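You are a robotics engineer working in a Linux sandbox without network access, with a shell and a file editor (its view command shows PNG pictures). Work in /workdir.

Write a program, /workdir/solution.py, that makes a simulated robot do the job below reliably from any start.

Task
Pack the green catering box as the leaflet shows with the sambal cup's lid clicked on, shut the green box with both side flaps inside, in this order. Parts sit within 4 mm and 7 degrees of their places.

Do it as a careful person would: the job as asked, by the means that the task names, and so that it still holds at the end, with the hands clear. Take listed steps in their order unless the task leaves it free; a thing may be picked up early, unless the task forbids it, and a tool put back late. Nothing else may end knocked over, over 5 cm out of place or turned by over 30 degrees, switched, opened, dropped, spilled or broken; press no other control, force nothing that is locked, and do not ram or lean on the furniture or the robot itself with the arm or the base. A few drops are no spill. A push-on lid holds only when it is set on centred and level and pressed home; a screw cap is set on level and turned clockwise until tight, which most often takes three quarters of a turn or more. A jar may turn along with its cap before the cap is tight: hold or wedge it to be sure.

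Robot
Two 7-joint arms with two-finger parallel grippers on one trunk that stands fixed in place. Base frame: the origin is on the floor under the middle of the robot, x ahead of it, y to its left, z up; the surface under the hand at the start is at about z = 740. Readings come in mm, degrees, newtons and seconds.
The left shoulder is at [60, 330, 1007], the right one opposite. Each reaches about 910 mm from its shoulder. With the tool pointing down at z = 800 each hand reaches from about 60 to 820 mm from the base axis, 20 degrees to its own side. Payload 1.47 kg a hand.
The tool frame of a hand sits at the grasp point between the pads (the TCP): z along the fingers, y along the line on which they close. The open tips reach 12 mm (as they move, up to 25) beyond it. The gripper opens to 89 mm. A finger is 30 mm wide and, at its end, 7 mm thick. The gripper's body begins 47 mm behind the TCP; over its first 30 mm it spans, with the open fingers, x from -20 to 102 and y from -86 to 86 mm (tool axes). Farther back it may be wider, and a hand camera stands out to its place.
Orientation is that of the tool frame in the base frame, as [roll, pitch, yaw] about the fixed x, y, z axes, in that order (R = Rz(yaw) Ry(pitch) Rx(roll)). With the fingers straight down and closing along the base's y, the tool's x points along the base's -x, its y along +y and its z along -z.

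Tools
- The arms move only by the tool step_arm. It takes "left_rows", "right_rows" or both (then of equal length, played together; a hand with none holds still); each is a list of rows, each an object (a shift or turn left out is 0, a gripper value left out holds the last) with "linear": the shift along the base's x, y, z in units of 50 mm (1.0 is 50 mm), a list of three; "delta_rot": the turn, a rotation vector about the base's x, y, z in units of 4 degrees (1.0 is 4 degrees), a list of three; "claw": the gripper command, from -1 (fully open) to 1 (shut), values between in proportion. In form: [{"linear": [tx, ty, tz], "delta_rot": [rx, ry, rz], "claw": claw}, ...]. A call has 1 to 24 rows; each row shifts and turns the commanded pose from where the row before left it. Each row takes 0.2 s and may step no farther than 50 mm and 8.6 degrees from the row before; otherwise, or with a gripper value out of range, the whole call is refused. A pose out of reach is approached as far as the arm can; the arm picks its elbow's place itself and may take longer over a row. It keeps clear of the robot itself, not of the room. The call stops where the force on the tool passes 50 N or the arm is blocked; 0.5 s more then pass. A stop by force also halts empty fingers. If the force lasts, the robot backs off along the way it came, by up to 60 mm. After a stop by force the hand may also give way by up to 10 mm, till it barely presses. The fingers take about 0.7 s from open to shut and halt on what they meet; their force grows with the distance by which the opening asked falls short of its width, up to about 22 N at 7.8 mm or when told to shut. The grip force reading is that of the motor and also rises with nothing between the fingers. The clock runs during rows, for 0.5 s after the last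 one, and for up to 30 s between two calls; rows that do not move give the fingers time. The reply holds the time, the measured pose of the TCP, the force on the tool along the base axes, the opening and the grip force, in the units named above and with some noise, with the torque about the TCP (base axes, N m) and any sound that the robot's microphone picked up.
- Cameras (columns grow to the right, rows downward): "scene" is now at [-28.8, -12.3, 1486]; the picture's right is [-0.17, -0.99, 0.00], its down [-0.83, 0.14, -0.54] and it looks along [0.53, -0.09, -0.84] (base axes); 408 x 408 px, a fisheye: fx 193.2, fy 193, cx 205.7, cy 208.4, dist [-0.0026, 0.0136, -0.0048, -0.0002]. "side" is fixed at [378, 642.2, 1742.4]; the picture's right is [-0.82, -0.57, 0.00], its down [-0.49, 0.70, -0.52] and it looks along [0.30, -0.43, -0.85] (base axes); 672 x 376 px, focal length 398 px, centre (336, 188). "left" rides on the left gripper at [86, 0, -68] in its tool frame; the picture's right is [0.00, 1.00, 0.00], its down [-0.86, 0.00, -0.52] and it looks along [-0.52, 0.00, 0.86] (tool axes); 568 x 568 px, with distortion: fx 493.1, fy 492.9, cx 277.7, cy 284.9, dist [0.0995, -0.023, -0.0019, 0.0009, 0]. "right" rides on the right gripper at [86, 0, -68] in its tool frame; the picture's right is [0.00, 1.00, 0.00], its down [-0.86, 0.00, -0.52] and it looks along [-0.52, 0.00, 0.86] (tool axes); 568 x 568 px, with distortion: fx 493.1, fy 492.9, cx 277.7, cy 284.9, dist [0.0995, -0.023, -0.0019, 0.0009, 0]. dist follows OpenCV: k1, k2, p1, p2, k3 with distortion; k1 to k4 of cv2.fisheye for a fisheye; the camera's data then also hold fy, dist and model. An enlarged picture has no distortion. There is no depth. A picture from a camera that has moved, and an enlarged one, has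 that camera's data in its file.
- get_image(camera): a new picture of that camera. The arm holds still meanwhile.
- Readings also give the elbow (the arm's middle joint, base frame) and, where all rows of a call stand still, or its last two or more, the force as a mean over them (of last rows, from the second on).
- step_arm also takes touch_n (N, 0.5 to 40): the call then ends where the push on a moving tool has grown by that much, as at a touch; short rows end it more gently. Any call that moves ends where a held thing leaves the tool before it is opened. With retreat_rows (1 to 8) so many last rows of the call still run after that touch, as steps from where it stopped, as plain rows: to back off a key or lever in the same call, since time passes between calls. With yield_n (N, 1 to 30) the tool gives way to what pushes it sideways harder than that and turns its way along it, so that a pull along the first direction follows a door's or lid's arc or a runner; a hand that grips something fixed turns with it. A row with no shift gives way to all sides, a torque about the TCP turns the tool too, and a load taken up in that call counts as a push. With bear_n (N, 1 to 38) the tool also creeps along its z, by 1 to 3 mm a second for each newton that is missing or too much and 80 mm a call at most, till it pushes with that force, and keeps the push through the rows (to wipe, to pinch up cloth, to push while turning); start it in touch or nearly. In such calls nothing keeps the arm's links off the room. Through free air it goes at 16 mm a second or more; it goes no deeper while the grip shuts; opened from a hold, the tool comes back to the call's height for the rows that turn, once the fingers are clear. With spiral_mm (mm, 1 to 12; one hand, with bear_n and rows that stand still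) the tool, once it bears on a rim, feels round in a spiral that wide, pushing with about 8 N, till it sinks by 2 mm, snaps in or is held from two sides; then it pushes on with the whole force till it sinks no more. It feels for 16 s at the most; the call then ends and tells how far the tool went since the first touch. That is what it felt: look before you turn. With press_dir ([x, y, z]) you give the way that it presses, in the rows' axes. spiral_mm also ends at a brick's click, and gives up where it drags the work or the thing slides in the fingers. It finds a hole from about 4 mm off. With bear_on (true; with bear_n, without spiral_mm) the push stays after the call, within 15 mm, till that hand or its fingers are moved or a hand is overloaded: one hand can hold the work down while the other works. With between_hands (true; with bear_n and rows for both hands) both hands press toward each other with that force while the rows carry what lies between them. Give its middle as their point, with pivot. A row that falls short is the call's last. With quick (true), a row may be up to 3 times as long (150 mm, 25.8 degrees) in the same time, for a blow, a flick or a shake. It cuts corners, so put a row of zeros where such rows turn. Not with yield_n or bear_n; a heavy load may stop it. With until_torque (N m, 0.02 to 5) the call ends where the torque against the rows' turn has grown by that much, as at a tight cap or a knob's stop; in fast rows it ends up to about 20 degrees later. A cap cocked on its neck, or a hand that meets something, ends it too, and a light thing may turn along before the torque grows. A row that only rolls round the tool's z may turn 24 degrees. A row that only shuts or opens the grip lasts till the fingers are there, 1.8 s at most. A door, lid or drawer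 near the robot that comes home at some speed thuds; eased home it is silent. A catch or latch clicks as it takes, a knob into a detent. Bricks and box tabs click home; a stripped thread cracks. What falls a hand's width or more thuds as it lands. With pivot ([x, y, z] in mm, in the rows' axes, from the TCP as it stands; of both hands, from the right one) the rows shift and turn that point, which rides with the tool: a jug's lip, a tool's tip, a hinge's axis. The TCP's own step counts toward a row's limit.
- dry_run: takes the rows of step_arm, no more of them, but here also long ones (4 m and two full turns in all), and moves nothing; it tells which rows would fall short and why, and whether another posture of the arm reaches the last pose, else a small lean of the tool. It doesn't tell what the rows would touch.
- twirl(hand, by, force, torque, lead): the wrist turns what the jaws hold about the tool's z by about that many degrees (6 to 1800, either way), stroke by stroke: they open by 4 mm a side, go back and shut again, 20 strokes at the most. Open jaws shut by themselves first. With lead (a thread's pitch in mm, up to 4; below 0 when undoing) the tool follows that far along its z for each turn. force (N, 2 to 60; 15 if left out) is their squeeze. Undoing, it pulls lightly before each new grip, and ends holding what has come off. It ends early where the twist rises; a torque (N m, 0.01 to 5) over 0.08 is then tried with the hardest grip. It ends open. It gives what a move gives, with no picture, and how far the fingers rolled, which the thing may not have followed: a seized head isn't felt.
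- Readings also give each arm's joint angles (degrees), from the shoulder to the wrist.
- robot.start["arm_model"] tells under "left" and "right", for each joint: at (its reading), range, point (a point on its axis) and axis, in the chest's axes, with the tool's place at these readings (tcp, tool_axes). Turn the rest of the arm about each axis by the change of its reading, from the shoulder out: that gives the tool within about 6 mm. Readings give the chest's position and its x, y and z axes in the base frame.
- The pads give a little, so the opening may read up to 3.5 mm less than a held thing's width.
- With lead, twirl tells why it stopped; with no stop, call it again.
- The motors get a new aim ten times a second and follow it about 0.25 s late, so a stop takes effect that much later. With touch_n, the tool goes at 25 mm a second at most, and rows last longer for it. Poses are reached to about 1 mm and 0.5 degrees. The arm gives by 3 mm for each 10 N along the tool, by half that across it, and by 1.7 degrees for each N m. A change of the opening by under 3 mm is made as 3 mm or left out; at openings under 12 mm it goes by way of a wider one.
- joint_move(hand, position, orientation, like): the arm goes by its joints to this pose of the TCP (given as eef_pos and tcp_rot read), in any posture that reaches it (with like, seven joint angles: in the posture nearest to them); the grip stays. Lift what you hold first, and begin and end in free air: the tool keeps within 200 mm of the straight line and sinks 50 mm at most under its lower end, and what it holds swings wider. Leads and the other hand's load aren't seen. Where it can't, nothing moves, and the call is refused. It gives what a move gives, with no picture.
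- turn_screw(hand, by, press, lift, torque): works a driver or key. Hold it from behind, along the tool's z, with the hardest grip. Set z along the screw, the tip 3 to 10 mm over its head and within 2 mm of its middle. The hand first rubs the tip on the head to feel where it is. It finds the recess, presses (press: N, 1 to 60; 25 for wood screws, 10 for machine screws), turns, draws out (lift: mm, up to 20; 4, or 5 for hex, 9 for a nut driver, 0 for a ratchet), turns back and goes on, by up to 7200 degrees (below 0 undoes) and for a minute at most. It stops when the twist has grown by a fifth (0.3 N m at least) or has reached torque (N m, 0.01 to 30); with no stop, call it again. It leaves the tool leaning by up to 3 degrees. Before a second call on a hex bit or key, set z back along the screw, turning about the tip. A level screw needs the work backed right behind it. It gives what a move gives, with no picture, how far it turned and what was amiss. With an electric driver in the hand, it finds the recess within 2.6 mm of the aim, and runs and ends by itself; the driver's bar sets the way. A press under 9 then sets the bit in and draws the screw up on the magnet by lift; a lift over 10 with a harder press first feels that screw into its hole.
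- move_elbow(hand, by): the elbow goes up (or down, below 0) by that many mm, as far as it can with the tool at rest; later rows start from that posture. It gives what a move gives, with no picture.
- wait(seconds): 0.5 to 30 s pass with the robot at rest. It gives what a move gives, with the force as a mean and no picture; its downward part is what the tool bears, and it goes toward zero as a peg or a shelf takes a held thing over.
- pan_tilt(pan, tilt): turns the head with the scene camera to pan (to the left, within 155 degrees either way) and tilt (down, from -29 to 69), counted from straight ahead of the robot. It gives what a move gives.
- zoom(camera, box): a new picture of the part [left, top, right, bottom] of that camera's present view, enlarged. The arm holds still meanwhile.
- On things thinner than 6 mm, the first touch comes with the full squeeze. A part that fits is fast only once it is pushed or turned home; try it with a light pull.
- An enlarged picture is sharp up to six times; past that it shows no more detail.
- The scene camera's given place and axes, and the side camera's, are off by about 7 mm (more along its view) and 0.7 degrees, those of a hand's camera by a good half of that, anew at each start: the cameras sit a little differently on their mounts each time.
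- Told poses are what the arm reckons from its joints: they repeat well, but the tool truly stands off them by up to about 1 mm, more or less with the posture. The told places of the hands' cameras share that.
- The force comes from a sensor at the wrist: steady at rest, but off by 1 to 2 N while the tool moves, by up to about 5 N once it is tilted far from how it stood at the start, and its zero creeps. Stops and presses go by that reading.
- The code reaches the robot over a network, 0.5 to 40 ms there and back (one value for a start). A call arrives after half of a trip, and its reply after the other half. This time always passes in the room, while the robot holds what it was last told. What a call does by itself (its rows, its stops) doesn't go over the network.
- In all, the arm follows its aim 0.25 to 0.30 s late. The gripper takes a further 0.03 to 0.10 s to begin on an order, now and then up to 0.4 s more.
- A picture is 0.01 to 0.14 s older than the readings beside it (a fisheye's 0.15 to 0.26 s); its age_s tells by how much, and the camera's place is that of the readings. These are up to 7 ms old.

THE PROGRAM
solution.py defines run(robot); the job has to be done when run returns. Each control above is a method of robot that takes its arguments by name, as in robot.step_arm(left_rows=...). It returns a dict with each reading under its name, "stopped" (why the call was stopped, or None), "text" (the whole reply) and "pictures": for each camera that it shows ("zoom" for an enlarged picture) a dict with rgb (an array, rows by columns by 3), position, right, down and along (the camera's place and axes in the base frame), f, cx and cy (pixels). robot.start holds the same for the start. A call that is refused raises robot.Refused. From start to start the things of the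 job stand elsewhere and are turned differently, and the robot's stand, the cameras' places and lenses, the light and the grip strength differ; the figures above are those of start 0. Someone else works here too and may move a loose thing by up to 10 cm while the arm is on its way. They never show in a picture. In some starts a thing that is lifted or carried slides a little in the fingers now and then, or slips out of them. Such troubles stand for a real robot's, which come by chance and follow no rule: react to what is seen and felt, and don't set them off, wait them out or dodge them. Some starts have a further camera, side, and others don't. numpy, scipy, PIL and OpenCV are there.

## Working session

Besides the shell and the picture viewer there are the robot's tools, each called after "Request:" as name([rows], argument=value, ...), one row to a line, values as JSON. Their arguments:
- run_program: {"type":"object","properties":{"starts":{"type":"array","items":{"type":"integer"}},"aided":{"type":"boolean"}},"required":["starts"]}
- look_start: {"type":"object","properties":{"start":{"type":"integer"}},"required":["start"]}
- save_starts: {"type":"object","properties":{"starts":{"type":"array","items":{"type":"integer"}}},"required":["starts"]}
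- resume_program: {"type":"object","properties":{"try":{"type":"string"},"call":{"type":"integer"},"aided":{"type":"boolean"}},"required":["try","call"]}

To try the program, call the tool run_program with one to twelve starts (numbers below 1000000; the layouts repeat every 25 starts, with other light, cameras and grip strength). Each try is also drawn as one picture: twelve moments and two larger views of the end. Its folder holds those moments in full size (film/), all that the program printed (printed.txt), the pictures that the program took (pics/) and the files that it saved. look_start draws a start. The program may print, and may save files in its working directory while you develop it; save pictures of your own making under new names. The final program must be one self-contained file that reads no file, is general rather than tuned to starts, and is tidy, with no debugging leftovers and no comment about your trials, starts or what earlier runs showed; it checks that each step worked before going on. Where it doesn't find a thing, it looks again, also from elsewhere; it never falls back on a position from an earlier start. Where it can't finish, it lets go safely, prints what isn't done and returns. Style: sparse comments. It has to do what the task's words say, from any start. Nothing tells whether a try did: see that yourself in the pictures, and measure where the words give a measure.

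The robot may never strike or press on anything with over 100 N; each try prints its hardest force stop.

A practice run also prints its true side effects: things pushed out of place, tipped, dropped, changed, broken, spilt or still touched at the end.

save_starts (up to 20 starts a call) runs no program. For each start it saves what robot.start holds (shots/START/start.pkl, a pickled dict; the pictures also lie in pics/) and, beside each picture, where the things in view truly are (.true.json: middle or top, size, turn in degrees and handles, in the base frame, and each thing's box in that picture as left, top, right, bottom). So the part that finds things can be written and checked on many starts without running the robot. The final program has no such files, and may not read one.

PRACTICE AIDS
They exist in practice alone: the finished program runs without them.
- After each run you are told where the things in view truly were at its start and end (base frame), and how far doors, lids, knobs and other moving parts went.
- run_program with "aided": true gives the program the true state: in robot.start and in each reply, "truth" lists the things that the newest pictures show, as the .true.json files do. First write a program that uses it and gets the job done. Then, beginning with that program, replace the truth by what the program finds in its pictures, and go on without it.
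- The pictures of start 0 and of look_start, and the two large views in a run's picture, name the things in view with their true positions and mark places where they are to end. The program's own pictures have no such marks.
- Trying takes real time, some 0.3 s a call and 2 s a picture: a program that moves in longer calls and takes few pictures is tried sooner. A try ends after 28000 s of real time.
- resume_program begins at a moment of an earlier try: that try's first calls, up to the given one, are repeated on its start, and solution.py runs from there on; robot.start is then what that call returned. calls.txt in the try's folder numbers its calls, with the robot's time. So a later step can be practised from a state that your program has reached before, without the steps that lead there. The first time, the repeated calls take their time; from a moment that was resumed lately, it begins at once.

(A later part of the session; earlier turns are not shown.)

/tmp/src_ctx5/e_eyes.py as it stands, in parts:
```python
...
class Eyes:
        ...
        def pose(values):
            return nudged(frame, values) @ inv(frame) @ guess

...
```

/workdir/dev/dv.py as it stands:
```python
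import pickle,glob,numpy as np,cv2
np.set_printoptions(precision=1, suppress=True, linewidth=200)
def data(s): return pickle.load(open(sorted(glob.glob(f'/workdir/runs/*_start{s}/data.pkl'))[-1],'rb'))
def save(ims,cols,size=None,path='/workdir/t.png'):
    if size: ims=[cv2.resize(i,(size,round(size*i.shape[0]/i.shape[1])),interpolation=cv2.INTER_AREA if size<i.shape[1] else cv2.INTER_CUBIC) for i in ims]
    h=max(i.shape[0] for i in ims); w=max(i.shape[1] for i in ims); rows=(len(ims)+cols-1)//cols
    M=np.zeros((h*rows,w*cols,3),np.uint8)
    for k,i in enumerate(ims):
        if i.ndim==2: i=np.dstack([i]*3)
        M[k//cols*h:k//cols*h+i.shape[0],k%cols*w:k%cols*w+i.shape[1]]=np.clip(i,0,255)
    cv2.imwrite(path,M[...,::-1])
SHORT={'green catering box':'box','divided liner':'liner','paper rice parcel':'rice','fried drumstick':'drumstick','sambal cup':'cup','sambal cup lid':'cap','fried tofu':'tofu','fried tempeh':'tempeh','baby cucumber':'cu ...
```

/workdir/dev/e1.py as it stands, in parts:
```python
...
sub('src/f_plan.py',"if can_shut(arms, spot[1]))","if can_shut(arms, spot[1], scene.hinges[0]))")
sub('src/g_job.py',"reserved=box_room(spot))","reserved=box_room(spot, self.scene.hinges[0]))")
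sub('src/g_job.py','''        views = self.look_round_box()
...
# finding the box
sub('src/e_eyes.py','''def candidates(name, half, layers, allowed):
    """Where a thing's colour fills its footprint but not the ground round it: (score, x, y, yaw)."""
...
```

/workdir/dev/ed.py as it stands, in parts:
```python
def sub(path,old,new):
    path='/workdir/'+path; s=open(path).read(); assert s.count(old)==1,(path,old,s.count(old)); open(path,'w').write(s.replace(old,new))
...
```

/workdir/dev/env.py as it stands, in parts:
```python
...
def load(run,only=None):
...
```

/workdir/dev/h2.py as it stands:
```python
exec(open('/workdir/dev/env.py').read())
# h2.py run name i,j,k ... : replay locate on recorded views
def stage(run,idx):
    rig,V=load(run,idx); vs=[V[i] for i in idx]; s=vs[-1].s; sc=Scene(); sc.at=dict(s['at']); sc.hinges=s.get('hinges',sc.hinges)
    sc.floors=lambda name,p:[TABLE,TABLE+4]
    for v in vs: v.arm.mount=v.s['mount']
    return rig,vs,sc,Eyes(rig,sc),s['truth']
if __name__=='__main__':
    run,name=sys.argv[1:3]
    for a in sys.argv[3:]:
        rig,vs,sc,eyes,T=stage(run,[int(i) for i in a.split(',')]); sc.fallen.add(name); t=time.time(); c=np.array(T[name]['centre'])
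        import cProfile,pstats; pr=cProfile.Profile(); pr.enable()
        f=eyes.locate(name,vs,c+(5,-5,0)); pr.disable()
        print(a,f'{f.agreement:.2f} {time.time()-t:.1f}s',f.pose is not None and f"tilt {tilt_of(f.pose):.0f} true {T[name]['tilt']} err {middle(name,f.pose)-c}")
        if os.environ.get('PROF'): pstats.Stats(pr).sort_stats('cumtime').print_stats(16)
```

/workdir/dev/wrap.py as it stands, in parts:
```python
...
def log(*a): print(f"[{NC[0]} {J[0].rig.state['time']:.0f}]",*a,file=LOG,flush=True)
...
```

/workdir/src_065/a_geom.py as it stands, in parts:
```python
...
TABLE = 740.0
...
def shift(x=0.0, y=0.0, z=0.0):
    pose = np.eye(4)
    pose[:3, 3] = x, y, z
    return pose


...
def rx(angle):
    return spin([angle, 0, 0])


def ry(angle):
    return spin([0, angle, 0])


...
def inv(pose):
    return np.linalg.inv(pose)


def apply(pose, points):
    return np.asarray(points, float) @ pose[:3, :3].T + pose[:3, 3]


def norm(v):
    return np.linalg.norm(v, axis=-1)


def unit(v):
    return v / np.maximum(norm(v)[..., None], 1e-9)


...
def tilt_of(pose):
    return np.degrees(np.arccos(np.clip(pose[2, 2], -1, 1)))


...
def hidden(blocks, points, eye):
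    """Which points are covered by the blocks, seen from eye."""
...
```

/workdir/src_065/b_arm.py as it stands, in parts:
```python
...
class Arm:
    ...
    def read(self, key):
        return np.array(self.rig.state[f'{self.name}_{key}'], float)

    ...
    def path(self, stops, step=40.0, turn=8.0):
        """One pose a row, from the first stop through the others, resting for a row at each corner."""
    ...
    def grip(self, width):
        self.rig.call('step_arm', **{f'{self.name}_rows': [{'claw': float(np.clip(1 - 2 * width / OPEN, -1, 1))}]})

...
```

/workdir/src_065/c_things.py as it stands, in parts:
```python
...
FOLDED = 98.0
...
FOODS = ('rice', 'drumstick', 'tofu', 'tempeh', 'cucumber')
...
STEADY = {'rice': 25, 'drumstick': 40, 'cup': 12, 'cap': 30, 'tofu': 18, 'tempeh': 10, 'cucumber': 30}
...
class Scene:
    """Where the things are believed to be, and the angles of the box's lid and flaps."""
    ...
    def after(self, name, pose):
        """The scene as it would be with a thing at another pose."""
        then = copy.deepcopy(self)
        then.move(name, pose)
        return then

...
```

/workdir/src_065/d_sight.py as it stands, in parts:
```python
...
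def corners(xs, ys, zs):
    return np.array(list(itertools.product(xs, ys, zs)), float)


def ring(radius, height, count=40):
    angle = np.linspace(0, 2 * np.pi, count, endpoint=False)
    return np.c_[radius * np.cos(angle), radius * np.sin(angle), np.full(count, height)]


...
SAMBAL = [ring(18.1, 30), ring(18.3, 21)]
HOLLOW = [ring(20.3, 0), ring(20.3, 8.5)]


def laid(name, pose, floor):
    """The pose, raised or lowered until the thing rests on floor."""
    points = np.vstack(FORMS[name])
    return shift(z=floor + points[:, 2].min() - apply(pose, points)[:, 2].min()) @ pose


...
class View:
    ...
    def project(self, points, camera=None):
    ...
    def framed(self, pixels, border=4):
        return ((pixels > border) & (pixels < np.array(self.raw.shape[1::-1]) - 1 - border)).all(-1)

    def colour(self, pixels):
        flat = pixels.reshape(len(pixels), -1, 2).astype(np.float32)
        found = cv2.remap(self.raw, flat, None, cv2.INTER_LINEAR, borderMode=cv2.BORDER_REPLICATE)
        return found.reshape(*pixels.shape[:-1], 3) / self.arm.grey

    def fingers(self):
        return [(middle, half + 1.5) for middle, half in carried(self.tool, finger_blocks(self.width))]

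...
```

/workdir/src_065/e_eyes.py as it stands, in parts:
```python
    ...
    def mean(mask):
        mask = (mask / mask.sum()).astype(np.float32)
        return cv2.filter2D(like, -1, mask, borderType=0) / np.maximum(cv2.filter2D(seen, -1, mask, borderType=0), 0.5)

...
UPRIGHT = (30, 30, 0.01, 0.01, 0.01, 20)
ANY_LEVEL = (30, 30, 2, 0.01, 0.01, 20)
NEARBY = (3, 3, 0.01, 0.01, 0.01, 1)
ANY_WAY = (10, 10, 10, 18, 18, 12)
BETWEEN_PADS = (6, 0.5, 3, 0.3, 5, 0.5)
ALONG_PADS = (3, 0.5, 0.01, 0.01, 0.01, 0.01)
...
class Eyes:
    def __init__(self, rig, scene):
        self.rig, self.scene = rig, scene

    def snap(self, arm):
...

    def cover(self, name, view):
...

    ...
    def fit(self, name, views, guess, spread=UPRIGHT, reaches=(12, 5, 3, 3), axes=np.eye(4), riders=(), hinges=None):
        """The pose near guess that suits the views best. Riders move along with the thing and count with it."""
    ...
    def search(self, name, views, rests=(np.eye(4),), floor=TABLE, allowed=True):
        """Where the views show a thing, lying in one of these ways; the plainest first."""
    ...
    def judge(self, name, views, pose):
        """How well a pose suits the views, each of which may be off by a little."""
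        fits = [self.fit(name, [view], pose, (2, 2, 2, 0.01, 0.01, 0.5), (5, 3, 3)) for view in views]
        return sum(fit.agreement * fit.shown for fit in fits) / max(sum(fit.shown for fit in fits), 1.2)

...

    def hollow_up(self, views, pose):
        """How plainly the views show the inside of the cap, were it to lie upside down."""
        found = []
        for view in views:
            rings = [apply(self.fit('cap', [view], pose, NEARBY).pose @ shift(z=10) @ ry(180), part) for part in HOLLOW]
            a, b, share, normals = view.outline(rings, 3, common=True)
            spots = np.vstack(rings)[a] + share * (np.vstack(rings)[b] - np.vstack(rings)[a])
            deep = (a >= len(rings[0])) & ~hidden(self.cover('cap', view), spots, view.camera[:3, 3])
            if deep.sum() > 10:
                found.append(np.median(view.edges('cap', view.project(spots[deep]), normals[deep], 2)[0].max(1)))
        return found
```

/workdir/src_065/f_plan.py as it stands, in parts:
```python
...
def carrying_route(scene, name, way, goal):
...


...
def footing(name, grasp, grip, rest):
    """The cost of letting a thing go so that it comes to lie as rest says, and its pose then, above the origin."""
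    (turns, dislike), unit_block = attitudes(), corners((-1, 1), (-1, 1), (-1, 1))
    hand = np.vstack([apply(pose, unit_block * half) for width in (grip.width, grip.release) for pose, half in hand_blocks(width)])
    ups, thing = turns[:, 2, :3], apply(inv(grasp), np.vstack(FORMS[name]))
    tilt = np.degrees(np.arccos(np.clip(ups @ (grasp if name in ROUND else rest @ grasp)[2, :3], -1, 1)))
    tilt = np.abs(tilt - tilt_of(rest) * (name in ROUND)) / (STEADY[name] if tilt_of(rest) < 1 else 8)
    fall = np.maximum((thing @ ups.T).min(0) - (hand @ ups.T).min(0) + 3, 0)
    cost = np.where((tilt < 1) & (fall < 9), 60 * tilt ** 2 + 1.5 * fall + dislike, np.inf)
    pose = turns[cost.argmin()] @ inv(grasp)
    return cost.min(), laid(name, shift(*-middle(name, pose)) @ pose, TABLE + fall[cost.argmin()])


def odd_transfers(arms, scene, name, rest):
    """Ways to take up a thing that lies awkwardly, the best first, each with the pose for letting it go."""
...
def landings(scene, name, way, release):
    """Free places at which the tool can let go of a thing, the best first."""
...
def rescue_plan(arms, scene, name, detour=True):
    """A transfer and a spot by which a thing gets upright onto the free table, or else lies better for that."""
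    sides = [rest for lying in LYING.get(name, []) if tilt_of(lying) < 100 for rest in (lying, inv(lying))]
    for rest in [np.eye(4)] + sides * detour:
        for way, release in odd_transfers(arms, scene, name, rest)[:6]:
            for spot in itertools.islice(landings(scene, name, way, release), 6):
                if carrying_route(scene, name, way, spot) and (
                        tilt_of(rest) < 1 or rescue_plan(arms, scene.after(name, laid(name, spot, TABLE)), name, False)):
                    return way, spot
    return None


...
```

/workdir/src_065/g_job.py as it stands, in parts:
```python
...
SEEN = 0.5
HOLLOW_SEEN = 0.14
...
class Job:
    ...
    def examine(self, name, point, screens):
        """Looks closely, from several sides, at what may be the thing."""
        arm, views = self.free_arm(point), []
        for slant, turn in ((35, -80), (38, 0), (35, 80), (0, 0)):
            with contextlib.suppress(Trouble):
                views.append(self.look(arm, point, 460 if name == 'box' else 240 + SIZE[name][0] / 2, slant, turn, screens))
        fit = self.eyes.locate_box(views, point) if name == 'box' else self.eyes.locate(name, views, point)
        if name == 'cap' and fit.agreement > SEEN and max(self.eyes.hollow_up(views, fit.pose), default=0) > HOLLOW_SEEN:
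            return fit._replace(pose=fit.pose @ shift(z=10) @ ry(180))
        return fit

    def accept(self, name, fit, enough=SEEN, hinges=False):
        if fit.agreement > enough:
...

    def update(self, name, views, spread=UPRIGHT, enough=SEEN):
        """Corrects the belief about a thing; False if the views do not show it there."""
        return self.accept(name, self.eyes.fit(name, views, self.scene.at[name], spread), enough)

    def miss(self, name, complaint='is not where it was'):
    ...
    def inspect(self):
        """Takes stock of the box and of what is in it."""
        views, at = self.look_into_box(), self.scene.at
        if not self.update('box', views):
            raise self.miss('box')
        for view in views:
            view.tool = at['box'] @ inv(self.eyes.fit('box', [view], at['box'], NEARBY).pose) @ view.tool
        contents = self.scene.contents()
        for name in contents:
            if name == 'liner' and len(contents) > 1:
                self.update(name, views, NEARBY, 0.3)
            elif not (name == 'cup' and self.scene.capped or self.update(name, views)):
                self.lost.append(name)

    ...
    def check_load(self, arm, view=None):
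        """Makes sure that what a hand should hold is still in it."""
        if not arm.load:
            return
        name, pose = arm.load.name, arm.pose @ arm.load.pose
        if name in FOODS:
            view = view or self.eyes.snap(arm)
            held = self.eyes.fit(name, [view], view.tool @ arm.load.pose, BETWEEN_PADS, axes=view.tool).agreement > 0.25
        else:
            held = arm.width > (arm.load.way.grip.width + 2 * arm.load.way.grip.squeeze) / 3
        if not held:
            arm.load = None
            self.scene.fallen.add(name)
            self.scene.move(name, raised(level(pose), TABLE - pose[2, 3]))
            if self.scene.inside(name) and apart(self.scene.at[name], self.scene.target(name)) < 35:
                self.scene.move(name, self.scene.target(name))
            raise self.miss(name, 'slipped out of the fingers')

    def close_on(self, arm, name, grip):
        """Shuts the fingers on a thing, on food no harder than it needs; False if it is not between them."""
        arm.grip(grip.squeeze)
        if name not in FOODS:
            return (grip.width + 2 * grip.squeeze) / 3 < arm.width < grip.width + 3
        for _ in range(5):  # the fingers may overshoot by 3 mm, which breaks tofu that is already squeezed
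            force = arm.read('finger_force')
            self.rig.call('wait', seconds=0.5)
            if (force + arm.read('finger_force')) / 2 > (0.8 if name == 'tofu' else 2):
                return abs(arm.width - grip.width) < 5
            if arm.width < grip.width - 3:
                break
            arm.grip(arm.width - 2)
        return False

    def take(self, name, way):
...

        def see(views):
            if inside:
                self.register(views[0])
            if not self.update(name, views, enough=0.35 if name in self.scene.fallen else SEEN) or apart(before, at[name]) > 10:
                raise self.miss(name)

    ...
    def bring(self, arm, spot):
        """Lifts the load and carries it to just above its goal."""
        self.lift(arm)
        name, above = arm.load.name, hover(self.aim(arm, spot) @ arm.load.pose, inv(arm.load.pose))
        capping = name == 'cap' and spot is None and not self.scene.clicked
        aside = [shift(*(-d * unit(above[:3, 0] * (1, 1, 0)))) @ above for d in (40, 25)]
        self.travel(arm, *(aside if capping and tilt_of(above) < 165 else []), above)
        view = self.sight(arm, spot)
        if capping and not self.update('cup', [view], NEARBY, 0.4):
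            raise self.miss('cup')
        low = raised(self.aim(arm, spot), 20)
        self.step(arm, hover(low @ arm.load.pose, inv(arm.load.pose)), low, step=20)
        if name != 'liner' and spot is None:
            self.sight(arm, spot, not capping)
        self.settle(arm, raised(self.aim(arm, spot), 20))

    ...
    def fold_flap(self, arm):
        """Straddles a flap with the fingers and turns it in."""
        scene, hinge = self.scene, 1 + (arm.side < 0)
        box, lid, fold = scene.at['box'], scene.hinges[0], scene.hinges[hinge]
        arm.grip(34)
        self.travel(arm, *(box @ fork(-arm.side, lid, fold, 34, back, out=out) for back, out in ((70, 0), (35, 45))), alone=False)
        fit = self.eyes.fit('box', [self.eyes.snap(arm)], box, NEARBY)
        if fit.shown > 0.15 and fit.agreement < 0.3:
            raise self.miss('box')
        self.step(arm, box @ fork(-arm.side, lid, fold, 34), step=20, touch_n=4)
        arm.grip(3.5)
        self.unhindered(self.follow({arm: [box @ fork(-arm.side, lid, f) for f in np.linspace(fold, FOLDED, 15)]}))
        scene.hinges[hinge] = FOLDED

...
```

View /workdir/t.png

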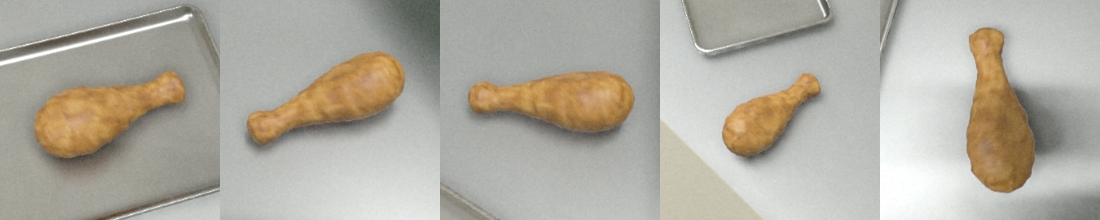

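```bash
cd /workdir; python3 - <<'E'
exec(open('dev/ed.py').read())
g='src/g_job.py'
sub(g,"""    def update(self, name, views, spread=UPRIGHT, enough=SEEN):
        \"\"\"Corrects the belief about a thing; False if the views do not show it there.\"\"\"
        return self.accept(name, self.eyes.fit(name, views, self.scene.at[name], spread), enough)
""","""    def update(self, name, views, *bounds, enough=SEEN):
        \"\"\"Corrects the belief about a thing; False if the views do not show it there.\"\"\"
        return self.accept(name, self.eyes.fit(name, views, self.scene.at[name], *bounds), enough)
""")
sub(g,"self.update(name, views, NEARBY, 0.3)","self.update(name, views, NEARBY, (8 if len(contents) == 2 else 5, 5, 3, 3), enough=0.3)")
sub(g,"self.update('cup', [view], NEARBY, 0.4)","self.update('cup', [view], NEARBY, enough=0.4)")
sub(g,"""        if name in FOODS:
            view = view or self.eyes.snap(arm)
            held = self.eyes.fit(name, [view], view.tool @ arm.load.pose, BETWEEN_PADS, axes=view.tool).agreement > 0.25
        else:
            held = arm.width > (arm.load.way.grip.width + 2 * arm.load.way.grip.squeeze) / 3
""","""        if name not in FOODS:
            held = arm.width > (arm.load.way.grip.width + 2 * arm.load.way.grip.squeeze) / 3
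        elif name == 'tofu' and arm.read('finger_force') < 0.8:
            held = self.eyes.fit(name, [view or self.eyes.snap(arm)], pose, BETWEEN_PADS, axes=arm.pose).agreement > 0.2
        else:
            held = arm.read('finger_force') >= 0.8
""")
sub(g,"for _ in range(5):  # the fingers","for rung in range(5):  # the fingers")
sub(g,"(0.8 if name == 'tofu' else 2):","(0.8 if name == 'tofu' and rung else 2):")
sub(g,"        arm.grip(3.5)\n","        arm.grip(7)\n")
E
grep -n "self.update(" src/g_job.py; grep -n "3\.5" src/*.py; cat dev/f1.py dev/f2.py; ls -la /tmp/cases.pkl
```

```text
220:        if not self.update('box', views):
227:                self.update(name, views, NEARBY, (8 if len(contents) == 2 else 5, 5, 3, 3), enough=0.3)
228:            elif not (name == 'cup' and self.scene.capped or self.update(name, views)):
283:            if not self.update(name, views, enough=0.35 if name in self.scene.fallen else SEEN) or apart(before, at[name]) > 10:
358:        if capping and not self.update('cup', [view], NEARBY, enough=0.4):
src/c_things.py:20:PLACE = {'liner': ('box', (0, 0, 1)), 'rice': ('liner', (-55.8, 17.7, 3)), 'drumstick': ('liner', (30.9, 33.5, 3)),
src/c_things.py:173:        'tofu': Grip(23.5, 44, 25.8, 28, shift(0, 0, 10)),
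src/c_things.py:174:        'tempeh': Grip(20, 40, 17.5, 23.5, shift(0, 0, 10)),
src/c_things.py:199:def fork(side, angle, fold, width=3.5, back=0.0, aside=0.0, out=0.0):
src/f_plan.py:294:    stages = [(lid, 0, 34, 35, 0, 45), (lid, 0, 3.5, 20), (lid, FOLDED, 3.5, 20)]
src/g_job.py:634:        return name != 'cup' and (norm(offset) > 1.7 or abs(turn) > 3.5) and self.slide(name)
from env import *
import re,glob,gc
TOP={'drumstick':(-17,22,12,27),'tofu':(0,9,23,28),'tempeh':(0,7,24,32),'rice':(0,20,29,37),'cucumber':(0,21,8,24)}
def skin(name,view,pose,more=0):
    x,a,b,z=TOP[name]; g=np.stack(np.meshgrid(np.arange(-a-more,a+more+0.1,0.5)+x,np.arange(-b-more,b+more+0.1,0.5),[z],indexing='ij'),-1)[:,:,0]
    grey=np.log(view.colour(view.project(apply(pose,g)))[...,:2].mean(-1)+0.03).astype(np.float32)
    return cv2.GaussianBlur(grey,(0,0),1)-cv2.GaussianBlur(grey,(0,0),5)
ims=[]
for d in sorted(glob.glob('/workdir/runs/04[024]_start*')+glob.glob('/workdir/runs/036_start*')):
    if not os.path.exists(d+'/shots.pkl') or os.path.getsize(d+'/shots.pkl')>4e8: continue
    txt=open(d+'/log.txt').read(); cases=[]
    for m in re.finditer(r'LOCATE (\w+) \[([\d, ]+)\] (\S+) tilt (\d+) true (\d+)',txt):
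        n=m[1]
        if n in TOP and int(m[4])<12 and float(m[3])>.5:
            first=re.search(rf'take {n}\n.*fit {n} \[(\d+)\]',txt)
            cases.append((n,int(first[1]),[int(k) for k in m[2].split(',')],int(m[5])))
    if not cases: continue
    rig,V=load(d.split('/')[-1],{i for c in cases for i in [c[1]]+c[2]})
    for n,i,js,tilt in cases:
        def pose(vs):
            for v in vs: v.arm.mount=v.s['mount']
            t=vs[-1].s['truth'][n]; sc=Scene(); g=shift(*t['centre'][:2],744 if t['centre'][2]-SIZE[n][2]/2>742 else 740)@rz(t['yaw'])
            return Eyes(rig,sc).fit(n,vs[-1:],g).pose
        A=skin(n,V[i],pose([V[i]]))[6:-6,6:-6] if 0 else skin(n,V[i],pose([V[i]]),-1)
        B=skin(n,V[js[-1]],pose([V[j] for j in js]),2)
        sc=[cv2.matchTemplate(B,np.ascontiguousarray(a),cv2.TM_CCOEFF_NORMED).max() for a in (A,A[::-1,::-1],A[:,::-1],A[::-1])]
        print(d[-11:],n,i,js[-1],'true',tilt,(100*np.array(sc)).round().astype(int),f'{A.std():.3f} {B.std():.3f}')
        ims+=[np.dstack([np.clip(128+1500*np.pad(k,((0,140-k.shape[0]),(0,140-k.shape[1]))),0,255).astype(np.uint8)]*3) for k in (A,B)]
    del V; gc.collect()
save(ims,10,150)
exec(open('/workdir/dev/h2.py').read().split("if __name__")[0])
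import re,glob,gc,pickle
out=[]
for d in sorted(glob.glob('/workdir/runs/0[456]*_start*')):
    if not os.path.exists(d+'/shots.pkl') or not os.path.exists(d+'/log.txt'): continue
    txt=open(d+'/log.txt').read()
    for n in ('tofu','tempeh'):
        L=[m for m in re.finditer(rf'LOCATE {n} \[([\d, ]+)\] (\S+) tilt (\d+) true (\d+) err \[([^\]]*)\]',txt) if norm(np.array(m[5].split(),float))<6]
        first=re.search(rf'take {n}\n(?:.*\n)*?.*fit {n} \[(\d+)\].*\n(?:.*\n)*?.*fit {n} \[(\d+)\]',txt)
        for k,m in enumerate(L):
            if 80<int(m[4])<100 and first:
                nxt=int(L[k+1][4]) if k+1<len(L) else None
                out.append((os.path.basename(d),n,[int(first[1]),int(first[2])],[int(i) for i in m[1].split(',')],nxt)); print(out[-1],os.path.getsize(d+'/shots.pkl')>>20)
pickle.dump(out,open('/tmp/cases.pkl','wb'))
-rw-r--r-- 1 agent agent 632 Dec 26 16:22 /tmp/cases.pkl
```

```bash
cd /workdir; export OMP_NUM_THREADS=1 OPENBLAS_NUM_THREADS=1; timeout 100 python3 dev/f2.py; grep -E "SLIP (tofu|tempeh)" runs/0[4-6]*/log.txt | sed -E 's/runs.//; s/.log.txt.*SLIP//; s/\[.pack.*lies//; s/box.*//' | cut -c1-100
```

```text
('042_start21', 'tempeh', [116, 117], [124, 125, 126], 90) 91
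('042_start21', 'tempeh', [116, 117], [137, 138, 139, 140], 90) 91
('042_start21', 'tempeh', [116, 117], [152, 153, 154], 179) 91
('042_start22', 'tofu', [103, 104], [112, 113, 114, 115], 93) 68
('042_start22', 'tofu', [103, 104], [125, 126, 127, 128], 93) 68
('042_start22', 'tofu', [103, 104], [138, 139, 140, 141], 93) 68
('042_start22', 'tofu', [103, 104], [151, 152, 153, 154], 93) 68
('042_start22', 'tofu', [103, 104], [164, 165, 166, 167], None) 68
('044_start24', 'tempeh', [205, 206], [213, 214, 215], 0) 104
('044_start7', 'tempeh', [144, 145], [152, 153, 154, 155], 90) 79
('044_start7', 'tempeh', [144, 145], [167, 168, 169, 170], 90) 79
('044_start7', 'tempeh', [144, 145], [180, 181, 182, 183], 179) 79
('044_start9', 'tempeh', [170, 171], [178, 179, 180], 0) 76
('063_start119', 'tempeh', [99, 100], [106, 107, 108, 109], 90) 90
('063_start119', 'tempeh', [99, 100], [121, 122, 123, 124], 0) 90
042_start21 tempeh  [505.0, -217.0, 750.0] -156.0 tilt 89 [739.0, 762.0] 
042_start21 tempeh  [563.0, -194.0, 750.0] 160.0 tilt 90 [739.0, 762.0] 
042_start22 tofu  [636.0, -267.0, 752.0] 27.0 tilt 93 [737.0, 767.0] 
042_start22 tofu  [634.0, -267.0, 752.0] 27.0 tilt 93 [737.0, 767.0] 
042_start22 tofu  [633.0, -268.0, 752.0] 27.0 tilt 93 [737.0, 767.0] 
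042_start22 tofu  [631.0, -268.0, 752.0] 26.0 tilt 93 [737.0, 767.0] 
042_start22 tofu  [630.0, -270.0, 752.0] 27.0 tilt 93 [737.0, 767.0] 
042_start22 tofu  [674.0, -225.0, 752.0] -13.0 tilt 91 [737.0, 767.0] 
044_start22 tofu  [651.0, -364.0, 754.0] -45.0 tilt 0 [740.0, 769.0] 
044_start22 tofu  [404.0, -126.0, 754.0] -73.0 tilt 0 [740.0, 769.0] 
044_start22 tempeh  [657.0, -324.0, 756.0] 19.0 tilt 179 [740.0, 772.0] 
044_start24 tempeh  [602.0, -351.0, 750.0] -171.0 tilt 90 [739.0, 762.0] 
044_start3 tofu  [674.0, -295.0, 758.0] -69.0 tilt 0 [744.0, 773.0] 
044_start3 tempeh  [569.0, -242.0, 756.0] -12.0 tilt 179 [740.0, 772.0] 
044_start7 tempeh  [769.0, -212.0, 754.0] -87.0 tilt 90 [743.0, 766.0] 
044_start9 tofu  [550.0, -255.0, 754.0] -104.0 tilt 0 [740.0, 769.0] 
044_start9 tempeh  [642.0, -324.0, 754.0] -129.0 tilt 90 [743.0, 766.0] 
053_start41 tofu  [694.0, -200.0, 758.0] -96.0 tilt 0 [744.0, 773.0] 
053_start52 tofu  [640.0, -286.0, 758.0] -100.0 tilt 0 [744.0, 773.0] 
062_start109 tofu  [414.0, -226.0, 754.0] -93.0 tilt 0 [740.0, 769.0] 
063_start119 tempeh  [812.0, -112.0, 754.0] -151.0 tilt 90 [743.0, 766.0] 
065_start110 tofu  [715.0, -379.0, 758.0] -75.0 tilt 0 [744.0, 773.0] 
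065_start122 tofu  [769.0, -355.0, 758.0] -70.0 tilt 0 [744.0, 773.0] 
065_start127 tempeh  [543.0, -293.0, 756.0] -130.0 tilt 179 [740.0, 772.0] 
```

```bash
cd /workdir; export OMP_NUM_THREADS=1 OPENBLAS_NUM_THREADS=1; cat > dev/f3.py <<'E'
exec(open('/workdir/dev/h2.py').read().split("if __name__")[0])
import re,glob,gc,pickle
out=[]
for d in sorted(glob.glob('/workdir/runs/0[456]*_start*')):
    if not os.path.exists(d+'/shots.pkl') or not os.path.exists(d+'/log.txt') or os.path.getsize(d+'/shots.pkl')>4e8: continue
    txt=open(d+'/log.txt').read(); cases=[]
    for n in ('tofu','tempeh','drumstick'):
        L=[m for m in re.finditer(rf'LOCATE {n} \[([\d, ]+)\] (\S+) tilt (\d+) true (\d+) err \[([^\]]*)\] in (\w+)',txt) if norm(np.array(m[5].split(),float))<14]
        first=re.search(rf'take {n}\n(?:.*\n)*?.*fit {n} \[(\d+)\].*\n(?:.*\n)*?.*fit {n} \[(\d+)\]',txt)
        for k,m in enumerate(L[:4]):
            if first: cases.append((n,[int(first[1]),int(first[2])],[int(i) for i in m[1].split(',')],int(m[3]),int(m[4]),int(L[k+1][4]) if k+1<len(L) else None,m[6]))
    if not cases: continue
    rig,V=load(d.split('/')[-1],{i for c in cases for i in c[1]+c[2]+[c[1][1]+1,c[2][-1]+1]})
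    def pack(v):
        v.arm.mount=v.s['mount']; return dict(raw=v.raw/v.arm.grey,camera=v.camera,pic={k:w for k,w in v.picture.items() if k!='rgb'},cover=v.fingers())
    for n,f,js,tilt,true,nxt,inbox in cases:
        if js[-1]+1>=len(V) or n not in V[js[-1]+1].s['at'] or n not in V[f[1]].s['at']: continue
        def refit(v,pose):
            v.arm.mount=v.s['mount']; sc=Scene(); return Eyes(rig,sc).fit(n,[v],pose,(2,2,2,.01,.01,.5),(5,3,3)).pose
        P0=V[f[1]].s['at'][n]; P=V[js[-1]+1].s['at'][n]
        out.append(dict(run=d[14:],name=n,first=[(pack(V[i]),refit(V[i],P0)) for i in f],views=[(pack(V[i]),refit(V[i],P)) for i in js],tilt=tilt,true=true,next=nxt,inbox=inbox))
        for v,_ in out[-1]['first']+out[-1]['views']: v['raw']=v['raw'].astype(np.float16)
    del V; gc.collect()
pickle.dump(out,open('/tmp/skins.pkl','wb')); print(len(out))
E
timeout 550 python3 dev/f3.py
cat > dev/f4.py <<'E'
exec(open('/workdir/dev/env.py').read())
import pickle
C=pickle.load(open('/tmp/skins.pkl','rb'))
class W(View):
    def __init__(s,d): s.raw=d['raw'].astype(np.float32); s.picture=d['pic']; s.cam=d['camera']; s.arm=type('A',(),{'grey':1})
    camera=property(lambda s:s.cam)
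TOP={'drumstick':(-17,22,12,27),'tofu':(0,9,23,28),'tempeh':(0,7,24,32)}
S1,S2=float(sys.argv[1]),float(sys.argv[2])
def skin(name,view,pose,more=0):
    x,a,b,z=TOP[name]; g=np.stack(np.meshgrid(np.arange(-a-more,a+more+0.1,0.5)+x,np.arange(-b-more,b+more+0.1,0.5),[z],indexing='ij'),-1)[:,:,0]
    grey=np.log(view.colour(view.project(apply(pose,g)))[...,:2].mean(-1)+0.03).astype(np.float32)
    return cv2.GaussianBlur(grey,(0,0),S1)-cv2.GaussianBlur(grey,(0,0),S2)
for c in C:
    n=c['name']; A=skin(n,W(c['first'][0][0]),c['first'][0][1],-1); txt=[]
    for flip in (np.eye(4),shift(z=TOP[n][3])@rx(180)):
        r=[]
        for d,P in c['views']:
            v=W(d); P=P@flip; face=unit(apply(inv(P),v.camera[:3,3])-(0,0,TOP[n][3]))[2]
            if face>0.2:
                B=skin(n,v,P,2); r.append(f"{face:.1f}:{100*max(cv2.matchTemplate(B,np.ascontiguousarray(a),cv2.TM_CCOEFF_NORMED).max() for a in (A,A[::-1,::-1])[:1+(n!='drumstick')]):.0f}")
        txt.append(' '.join(r))
    print(c['run'],n[:4],c['tilt'],c['true'],c['next'],c['inbox'][0],'|',txt[0],'|',txt[1])
E
timeout 100 python3 dev/f4.py 1 5
```

```text
58
042_start21 temp 90 89 90 F | 0.4:15 0.5:15 | 
042_start21 temp 90 90 90 F |  | 0.3:17
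042_start21 temp 90 90 179 F | 0.4:23 0.4:21 | 
042_start21 temp 0 179 None F | 0.8:23 0.8:21 1.0:22 | 
042_start21 drum 0 0 None F | 0.8:71 0.8:74 0.8:54 1.0:66 | 
042_start22 tofu 90 93 93 F | 0.2:32 | 0.5:36
042_start22 tofu 90 93 93 F | 0.2:35 | 0.5:29
042_start22 tofu 90 93 93 F | 0.2:36 | 0.5:29
042_start22 tofu 90 93 93 F | 0.2:29 | 0.5:32
042_start23 drum 0 0 None F | 0.8:54 0.8:53 1.0:56 | 
044_start22 tofu 0 0 0 F | 0.9:62 0.8:52 1.0:61 | 
044_start22 tofu 5 0 0 F | 0.9:54 0.8:58 0.7:64 1.0:74 | 
044_start22 tofu 0 0 None F | 0.8:66 0.8:69 1.0:68 | 
044_start22 temp 0 179 None F | 0.9:24 0.9:25 0.9:26 1.0:24 | 
044_start23 drum 0 167 None F | 0.8:15 0.8:15 1.0:20 | 
044_start24 temp 90 90 0 F | 0.4:62 0.3:56 | 
044_start24 temp 0 0 None F | 0.8:85 0.8:84 1.0:78 | 
044_start24 drum 0 0 0 F | 0.8:50 0.8:48 0.8:83 1.0:66 | 
044_start24 drum 0 0 None F | 0.8:59 0.8:52 0.8:72 1.0:67 | 
044_start3 tofu 0 0 None F | 0.8:63 0.8:63 0.9:69 1.0:72 | 
044_start3 temp 0 179 None F | 0.8:24 0.8:24 0.9:25 1.0:27 | 
044_start7 temp 90 90 90 F |  | 0.3:57 0.5:68 0.4:71
044_start7 temp 90 90 90 F | 0.4:62 0.5:70 | 
044_start7 temp 90 90 179 F |  | 0.4:65 0.4:58
044_start7 temp 0 179 None F | 0.8:23 0.8:23 0.8:22 1.0:24 | 
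044_start9 tofu 5 0 0 F | 0.9:72 0.8:69 1.0:53 | 
044_start9 tofu 0 0 None F | 0.8:76 0.8:68 1.0:80 | 
044_start9 temp 90 90 0 F | 0.3:58 0.5:73 | 
044_start9 temp 0 0 None F | 0.8:84 0.8:85 1.0:79 | 
048_start38 drum 0 0 None F | 0.8:32 0.8:47 0.9:82 1.0:78 | 
048_start42 tofu 0 0 0 F | 0.8:62 0.8:42 0.9:49 1.0:43 | 
048_start42 tofu 0 0 0 F | 0.9:76 0.9:75 0.9:46 1.0:45 | 
048_start42 tofu 0 0 0 F | 0.9:73 0.9:70 0.9:36 1.0:43 | 
048_start42 tofu 0 0 0 F | 0.9:75 0.9:73 0.9:48 1.0:44 | 
053_start41 tofu 0 0 None F | 0.8:65 0.8:75 0.8:77 1.0:72 | 
053_start52 tofu 0 0 None F | 0.9:60 0.9:63 0.9:57 1.0:72 | 
057_start74 temp 0 0 None F | 0.9:90 0.8:89 0.8:88 1.0:89 | 
062_start101 temp 94 42 42 T | 0.8:18 0.8:22 0.8:18 1.0:18 | 
062_start101 temp 73 42 42 T | 0.8:19 0.8:17 0.3:25 | 
062_start101 temp 0 42 42 T | 0.7:20 0.7:17 | 
062_start101 temp 15 42 42 T | 0.8:20 0.7:20 0.3:22 | 
062_start106 temp 0 0 None F | 0.9:94 0.8:92 0.9:90 1.0:92 | 
062_start109 tofu 0 0 None F | 0.8:66 0.8:65 0.9:62 1.0:79 | 
062_start109 drum 47 74 0 F | 0.3:9 0.5:16 0.8:27 0.7:15 | 
062_start109 drum 0 0 0 F | 0.8:32 0.8:30 0.8:73 1.0:66 | 
062_start109 drum 0 0 None F | 0.8:36 0.8:27 0.8:62 1.0:66 | 
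063_start112 drum 0 0 None F | 0.8:83 0.8:78 0.9:67 1.0:72 | 
063_start119 temp 90 90 90 F | 0.4:70 | 
063_start119 temp 90 90 0 F | 0.5:66 0.5:65 | 
063_start119 temp 0 0 None F | 0.8:86 0.8:84 0.8:77 1.0:84 | 
065_start110 tofu 0 0 None F | 0.8:60 0.8:59 0.9:72 1.0:71 | 
065_start122 tofu 0 0 0 F | 0.9:66 0.8:48 0.9:68 1.0:65 | 
065_start122 tofu 0 0 None T | 0.9:53 0.8:34 0.8:30 1.0:38 | 
065_start127 temp 0 179 None F | 0.9:21 0.9:21 1.0:20 1.0:21 | 
065_start128 drum 17 145 145 F | 0.6:10 0.5:15 0.9:20 1.0:8 | 
065_start128 drum 14 145 145 F | 0.7:12 0.6:16 0.9:18 1.0:10 | 
065_start128 drum 16 145 145 F | 0.6:9 0.6:9 0.9:14 1.0:11 | 
065_start128 drum 16 145 145 F | 0.6:10 0.6:12 0.9:18 1.0:10 | 
```

```bash
cd /workdir; python3 - <<'E'
exec(open('dev/ed.py').read())
g='src/g_job.py'; e='src/e_eyes.py'
sub('src/d_sight.py',"""HOLLOW = [ring(20.3, 0), ring(20.3, 8.5)]
""","""HOLLOW = [ring(20.3, 0), ring(20.3, 8.5)]
# Things with the same outline upside down: the frame about whose x they turn over, and a corner of their top in it.
TOPS = {'drumstick': (shift(-20, 0, 14.3) @ ry(4.4), (22, 12, 13)), 'tofu': (shift(z=14.2), (9, 23, 14)),
        'tempeh': (shift(z=16.1), (7, 24, 16))}
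""")
sub(e,"        self.rig, self.scene = rig, scene\n","        self.rig, self.scene, self.patterns = rig, scene, {}\n")
sub(e,"NEARBY = (3, 3, 0.01, 0.01, 0.01, 1)\n","NEARBY = (3, 3, 0.01, 0.01, 0.01, 1)\nSLIGHT = (2, 2, 2, 0.01, 0.01, 0.5)\n")
sub(e,"pose, (2, 2, 2, 0.01, 0.01, 0.5), (5, 3, 3)) for view","pose, SLIGHT, (5, 3, 3)) for view")
sub(e,"    def hollow_up(self","""    def pattern(self, name, view, pose, margin=-1):
        \"\"\"The fine pattern on a thing's top, if the view shows that well.\"\"\"
        frame, (x, y, z) = self.fit(name, [view], pose, SLIGHT, (5, 3, 3)).pose @ TOPS[name][0], TOPS[name][1]
        xs, ys = (np.arange(-half - margin, half + margin + 0.1, 0.5) for half in (x, y))
        points, eye = apply(frame, corners(xs, ys, (z,))), view.camera[:3, 3]
        if (unit(eye - points.mean(0)) @ frame[:3, 2] < (0.85 if name == 'drumstick' else 0.28)
                or not view.framed(view.project(points)).all() or hidden(self.cover(name, view), points[::7], eye).mean() > 0.15):
            return None
        light = np.log(view.colour(view.project(points).reshape(len(xs), -1, 2))[..., :2].mean(-1) + 0.03)
        return cv2.GaussianBlur(light, (0, 0), 1) - cv2.GaussianBlur(light, (0, 0), 5)

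    def top_side(self, name, views, pose):
        \"\"\"The pose, or the same turned over: whichever has its top where the known pattern is.\"\"\"
        def merit(pose):
            seen = [self.pattern(name, view, pose, 2) for view in views]
            matches = [cv2.matchTemplate(patch, known[::way, ::way].copy(), cv2.TM_CCOEFF_NORMED).max() - 0.42
                       for patch in seen if patch is not None for way in (1, -1)]
            return max(matches, default=0) + 0.04 * pose[:3, 2] @ self.scene.at[name][:3, 2]

        known = self.patterns.get(name)
        return pose if known is None else max((pose, pose @ TOPS[name][0] @ rx(180) @ inv(TOPS[name][0])), key=merit)

    def hollow_up(self""")
sub(g,"""        if name == 'cap' and fit.agreement > SEEN and max(self.eyes.hollow_up(views, fit.pose), default=0) > HOLLOW_SEEN:
            return fit._replace(pose=fit.pose @ shift(z=10) @ ry(180))
        return fit
""","""        if fit.pose is None:
            return fit
        if name == 'cap' and max(self.eyes.hollow_up(views, fit.pose), default=0) > HOLLOW_SEEN:
            return fit._replace(pose=fit.pose @ shift(z=10) @ ry(180))
        return fit._replace(pose=self.eyes.top_side(name, views, fit.pose))
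""")
sub(g,"""                see(views)
        arm.grip(way.grip.approach)
""","""                see(views)
                if name in TOPS and name not in self.scene.fallen and self.eyes.patterns.get(name) is None:
                    self.eyes.patterns[name] = self.eyes.pattern(name, views[0], at[name])
        arm.grip(way.grip.approach)
""")
sub('src/f_plan.py',"(STEADY[name] if tilt_of(rest) < 1 else 8)","(STEADY[name] if tilt_of(rest) < 1 else max(STEADY[name] - 15, 8))")
sub('src/f_plan.py',"(lid, 0, 3.5, 20), (lid, FOLDED, 3.5, 20)","(lid, 0, 7, 20), (lid, FOLDED, 7, 20)")
sub('src/c_things.py',"width=3.5,","width=7.0,")
E
cat dev/p9.py; cat dev/drop.py; cat dev.sh mk.sh; grep -n "def hidden" -A12 src/a_geom.py
```

```text
exec(open('/workdir/dev/env.py').read()); exec(open('/workdir/dev/lay25.py').read())
def desc(G): return f"{round(bearing(G[:3,1])+90)%360}/{np.degrees(np.arcsin(G[2,0])):.0f}/{np.degrees(np.arcsin(G[2,1])):.0f}"
seed=int(sys.argv[1]); rng=np.random.default_rng(seed); N=int(sys.argv[2]); names=sys.argv[3:] or list(LYING)+['cucumber']
for i in range(N):
    s=int(rng.integers(25)); rig,sc=layout(s); name=names[i%len(names)]
    pose=next(p for p,w in box_spots(rig.arms,sc) if not w or w==['liner']); sc.move('box',pose)
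    for n in ORDER[:ORDER.index(name)]: sc.move(n,sc.target(n))
    rests=LYING.get(name,[np.eye(4)]); rest=rests[rng.integers(len(rests))]
    a,b=sc.at[name][:2,3],sc.at['box'][:2,3]
    for _ in range(1000):
        xy=a+(b-a)*rng.random()+rng.normal(size=2)*40
        P=laid(name,shift(*xy)@rz(rng.random()*360)@rest,TABLE)
        if 0<clearance(carried(P,solid(name)),sc.blocks(name)+sc.dishes) and clearance(carried(P,solid(name)),sc.blocks(name))<float(os.environ.get('GAP',99)) and not sc.after(name,P).inside(name): break
    sc.move(name,P); t=time.time(); gap=clearance(carried(P,solid(name)),sc.blocks(name))
    r=rescue_plan(rig.arms,sc,name)
    print(s,name[:4],apply(inv(sc.at['box']),P[:3,3])[:2].round(),f'{yaw_of(P):.0f} gap {gap:.0f} {time.time()-t:.0f}s',f'{tilt_of(P):.0f}',r and f"c{r[0].cost:.0f} {desc(P@r[0].grasp)} > {tilt_of(r[1]):.0f} w{r[0].grip.width:.0f}",flush=True)

# ---- dev only: lets things fall on the way, to exercise the recovery
DROPPED=set(); DICE=[None]; DROP_P=0.6; DROP_ONLY=ORDER[1:]
_lead=Job.lead
def lead(self,arm,*stops):
    if DICE[0] is None: DICE[0]=np.random.default_rng(int(abs(START['left_eef_pos'][0]*10))+SEED)
    n=arm.load and arm.load.name
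    if n in DROP_ONLY and n not in DROPPED and 'rescue' not in CTX:
        DROPPED.add(n)
        if DICE[0].random()<DROP_P:
            poses=arm.path([arm.pose,*stops],28)[1:]; k=int(DICE[0].random()**1.3*len(poses))
            if k>2: _lead(self,arm,*poses[:k-2][::-1][::2][::-1]) if len(stops)>1 else _lead(self,arm,poses[k-3])
            P=np.array([arm.pose,*poses[max(k-2,0):k+3]]); g=arm.load.way.grip
            rows=[{'linear':(d/50).tolist(),'delta_rot':(t/4).tolist()} for d,t in zip(np.diff(P[:,:3,3],axis=0),turn_between(P[:-1],P[1:]))]
            rows[min(1,len(rows)-1)]['claw']=1-2*(g.width+7)/OPEN
            self.rig.call('step_arm',**{arm.name+'_rows':rows+[{},{}]}); arm.grip(g.squeeze); self.check_load(arm)
    return _lead(self,arm,*stops)
Job.lead=lead
Job.shut=lambda self: None
SEED=0
#!/bin/bash
cd /workdir; cat src/*.py dev/wrap.py "$@" > solution.py; python3 -m py_compile solution.py
#!/bin/bash
cd /workdir; cat "$@" > solution.py; python3 -m py_compile solution.py
139:def hidden(blocks, points, eye):
140-    """Which points are covered by the blocks, seen from eye."""
141-    if not blocks:
142-        return np.zeros(len(points), bool)
143-    middles, half = stacked(blocks)
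144-    local = (np.vstack([eye, points]) - middles[:, None, :3, 3]) @ middles[:, :3, :3]
145-    start, half = local[:, :1], half[:, None]
146-    ray = local[:, 1:] - start + 1e-9
147-    a, b = (-half - start) / ray, (half - start) / ray
148-    enter, leave = np.minimum(a, b).max(-1), np.maximum(a, b).min(-1)
149-    return ((enter < leave) & (leave > 0) & (enter < 1 - 3 / norm(points - eye))).any(0)
150-
151-
```

```bash
cd /workdir; export OMP_NUM_THREADS=1 OPENBLAS_NUM_THREADS=1; python3 - <<'E'
exec(open('dev/ed.py').read())
sub('src/g_job.py',"        if fit.pose is None:\n            return fit\n","        if fit.agreement < 0.4:\n            return fit\n")
E
cat > dev/f5.py <<'E'
exec(open('/workdir/dev/h2.py').read().split("if __name__")[0])
import re,glob,gc,pickle
for d in sorted(glob.glob('/workdir/runs/0[456]*_start*')):
    if not os.path.exists(d+'/shots.pkl') or not os.path.exists(d+'/log.txt') or os.path.getsize(d+'/shots.pkl')>4e8: continue
    txt=open(d+'/log.txt').read(); cases=[]
    for n in TOPS:
        L=[m for m in re.finditer(rf'LOCATE {n} \[([\d, ]+)\] (\S+) tilt (\d+) true (\d+) err \[([^\]]*)\] in (\w+)',txt) if norm(np.array(m[5].split(),float))<14]
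        first=re.search(rf'take {n}\n(?:.*\n)*?.*fit {n} \[(\d+)\].*\n(?:.*\n)*?.*fit {n} \[(\d+)\]',txt)
        for k,m in enumerate(L[:3]):
            if first: cases.append((n,[int(first[1]),int(first[2])],[int(i) for i in m[1].split(',')],int(m[3]),int(m[4]),int(L[k+1][4]) if k+1<len(L) else None,m[6]))
    if not cases: continue
    rig,V=load(d.split('/')[-1],{i for c in cases for i in c[1]+c[2]+[c[1][1]+1,c[2][-1]+1]}); out=[]
    for n,f,js,tilt,true,nxt,inbox in cases:
        if js[-1]+1>=len(V) or n not in V[js[-1]+1].s['at'] or n not in V[f[1]].s['at']: continue
        sc=Scene(); eyes=Eyes(rig,sc); sc.at=dict(V[f[1]].s['at']); v=V[f[0]]; v.arm.mount=v.s['mount']
        eyes.patterns[n]=eyes.pattern(n,v,sc.at[n]); P=V[js[-1]+1].s['at'][n]; sc.at=dict(V[js[-1]].s['at'])
        Q=eyes.top_side(n,[V[j] for j in js],P)
        out.append(f"{n[:4]} {tilt}/{true}>{nxt}{'' if eyes.patterns[n] is not None else ' NOPAT'}{'' if Q is P else ' FLIP'}")
    print(d[14:],'; '.join(out),flush=True); del V; gc.collect()
E
timeout 500 python3 dev/f5.py &
sed -e 's/rests=LYING.get(name,\[np.eye(4)\])/rests=[TOPS[name][0]@rx(180+d)@inv(TOPS[name][0]) for d in ((0,15,-15) if name=="drumstick" else (0,))]/' dev/p9.py > dev/p13.py; timeout 500 python3 dev/p13.py 1 15 tofu tempeh drumstick; wait
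```

```text
11 tofu [121. 138.] -162 gap 51 0s 180 None
042_start21 drum 0/0>None; temp 90/89>90 FLIP; temp 90/90>90; temp 90/90>179 FLIP
042_start22 tofu 90/93>93; tofu 90/93>93; tofu 90/93>93
042_start23 drum 0/0>None
12 temp [234. 172.] -90 gap 77 2s 180 c90 90/-38/-0 > 96 w55
044_start22 tofu 0/0>0; tofu 5/0>0; tofu 0/0>None; temp 0/179>None FLIP
044_start23 drum 0/167>None FLIP
044_start24 drum 0/0>0; drum 0/0>None; temp 90/90>0; temp 0/0>None
1 drum [-30. 169.] -99 gap 80 1s 171 None
044_start3 tofu 0/0>None; temp 0/179>None FLIP
044_start7 temp 90/90>90 FLIP; temp 90/90>90; temp 90/90>179 FLIP
044_start9 tofu 5/0>0; tofu 0/0>None; temp 90/90>0; temp 0/0>None
048_start38 drum 0/0>None
048_start42 tofu 0/0>0; tofu 0/0>0; tofu 0/0>0
7 tofu [-17. 112.] -30 gap 21 2s 180 c49 330/-38/0 > 90 w52
053_start41 tofu 0/0>None
053_start52 tofu 0/0>None
057_start74 temp 0/0>None
062_start101 temp 94/42>42 FLIP; temp 73/42>42 FLIP; temp 0/42>42 FLIP
13 temp [156.  -6.] 94 gap 39 1s 180 c54 94/62/0 > 90 w55
062_start106 temp 0/0>None
062_start109 drum 47/74>0 FLIP; drum 0/0>0; drum 0/0>None; tofu 0/0>None
063_start112 drum 0/0>None
8 drum [-122.  155.] 52 gap 45 1s 163 None
063_start119 temp 90/90>90; temp 90/90>0; temp 0/0>None
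065_start110 tofu 0/0>None
065_start122 tofu 0/0>0; tofu 0/0>None
065_start127 temp 0/179>None FLIP
13 tofu [141.  42.] -71 gap 26 2s 180 c50 109/62/-0 > 90 w52
065_start128 drum 17/145>145 FLIP; drum 14/145>145 FLIP; drum 16/145>145 FLIP
20 temp [124. 116.] 101 gap 32 11s 180 None
11 drum [-25. 123.] 54 gap 14 1s 171 None
1 tofu [156.  49.] -41 gap 26 1s 180 c50 139/62/-0 > 90 w52
12 temp [119. 146.] 76 gap 50 6s 180 c56 76/62/0 > 90 w55
21 drum [-110.  161.] -3 gap 45 1s 163 None
1 tofu [181. 119.] -81 gap 40 2s 180 c48 279/-38/0 > 90 w52
6 temp [130.  33.] -30 gap 0 0s 180 None
24 drum [-107.  113.] 75 gap 18 1s 163 None
```

```bash
cd /workdir; export OMP_NUM_THREADS=1 OPENBLAS_NUM_THREADS=1; python3 - <<'E'
exec(open('dev/ed.py').read())
f='src/f_plan.py'
sub(f,"max(STEADY[name] - 15, 8))","60 if name == 'drumstick' else 8)")
sub(f,"""    for rest in [np.eye(4)] + sides * detour:
        for way, release in odd_transfers(arms, scene, name, rest)[:6]:
            for spot in itertools.islice(landings(scene, name, way, release), 6):
                if carrying_route(scene, name, way, spot) and (
                        tilt_of(rest) < 1 or rescue_plan(arms, scene.after(name, laid(name, spot, TABLE)), name, False)):
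""","""    upturned = [rx(180)] if tilt_of(scene.at[name]) > 150 else []
    for rest in [np.eye(4)] + (sides + upturned) * detour:
        for way, release in odd_transfers(arms, scene, name, rest)[:6]:
            for spot in itertools.islice(landings(scene, name, way, release), 6):
                if carrying_route(scene, name, way, spot) and (
                        not 80 < tilt_of(rest) < 100 or rescue_plan(arms, scene.after(name, laid(name, spot, TABLE)), name, False)):
""")
sub('src/e_eyes.py',"""        if (unit(eye - points.mean(0)) @ frame[:3, 2] < (0.85 if name == 'drumstick' else 0.28)
                or not""","""        if (unit(eye - points.mean(0)) @ frame[:3, 2] < 0.28 or name == 'drumstick' and tilt_of(pose) > 25
                or not""")
E
timeout 500 python3 dev/p13.py 1 15 tofu tempeh drumstick
```

```text
11 tofu [121. 138.] -162 gap 51 1s 180 c19 18/-20/-0 > 180 w52
12 temp [234. 172.] -90 gap 77 1s 180 c90 90/-38/-0 > 96 w55
1 drum [-30. 169.] -99 gap 80 2s 171 c117 81/-38/-0 > 73 w40
7 tofu [-17. 112.] -30 gap 21 2s 180 c49 330/-38/0 > 90 w52
13 temp [156.  -6.] 94 gap 39 1s 180 c54 94/62/0 > 90 w55
8 drum [-122.  155.] 52 gap 45 3s 163 c111 50/-29/-15 > 112 w38
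13 tofu [141.  42.] -71 gap 26 2s 180 c50 109/62/-0 > 90 w52
20 temp [124. 116.] 101 gap 32 12s 180 c25 11/-30/0 > 180 w20
11 drum [-25. 123.] 54 gap 14 5s 171 None
1 tofu [156.  49.] -41 gap 26 1s 180 c50 139/62/-0 > 90 w52
12 temp [119. 146.] 76 gap 50 6s 180 c56 76/62/0 > 90 w55
21 drum [-110.  161.] -3 gap 45 9s 163 c19 357/-20/0 > 162 w39
1 tofu [181. 119.] -81 gap 40 2s 180 c48 279/-38/0 > 90 w52
6 temp [130.  33.] -30 gap 0 2s 180 c52 240/-38/0 > 180 w20
24 drum [-107.  113.] 75 gap 18 5s 163 None
```

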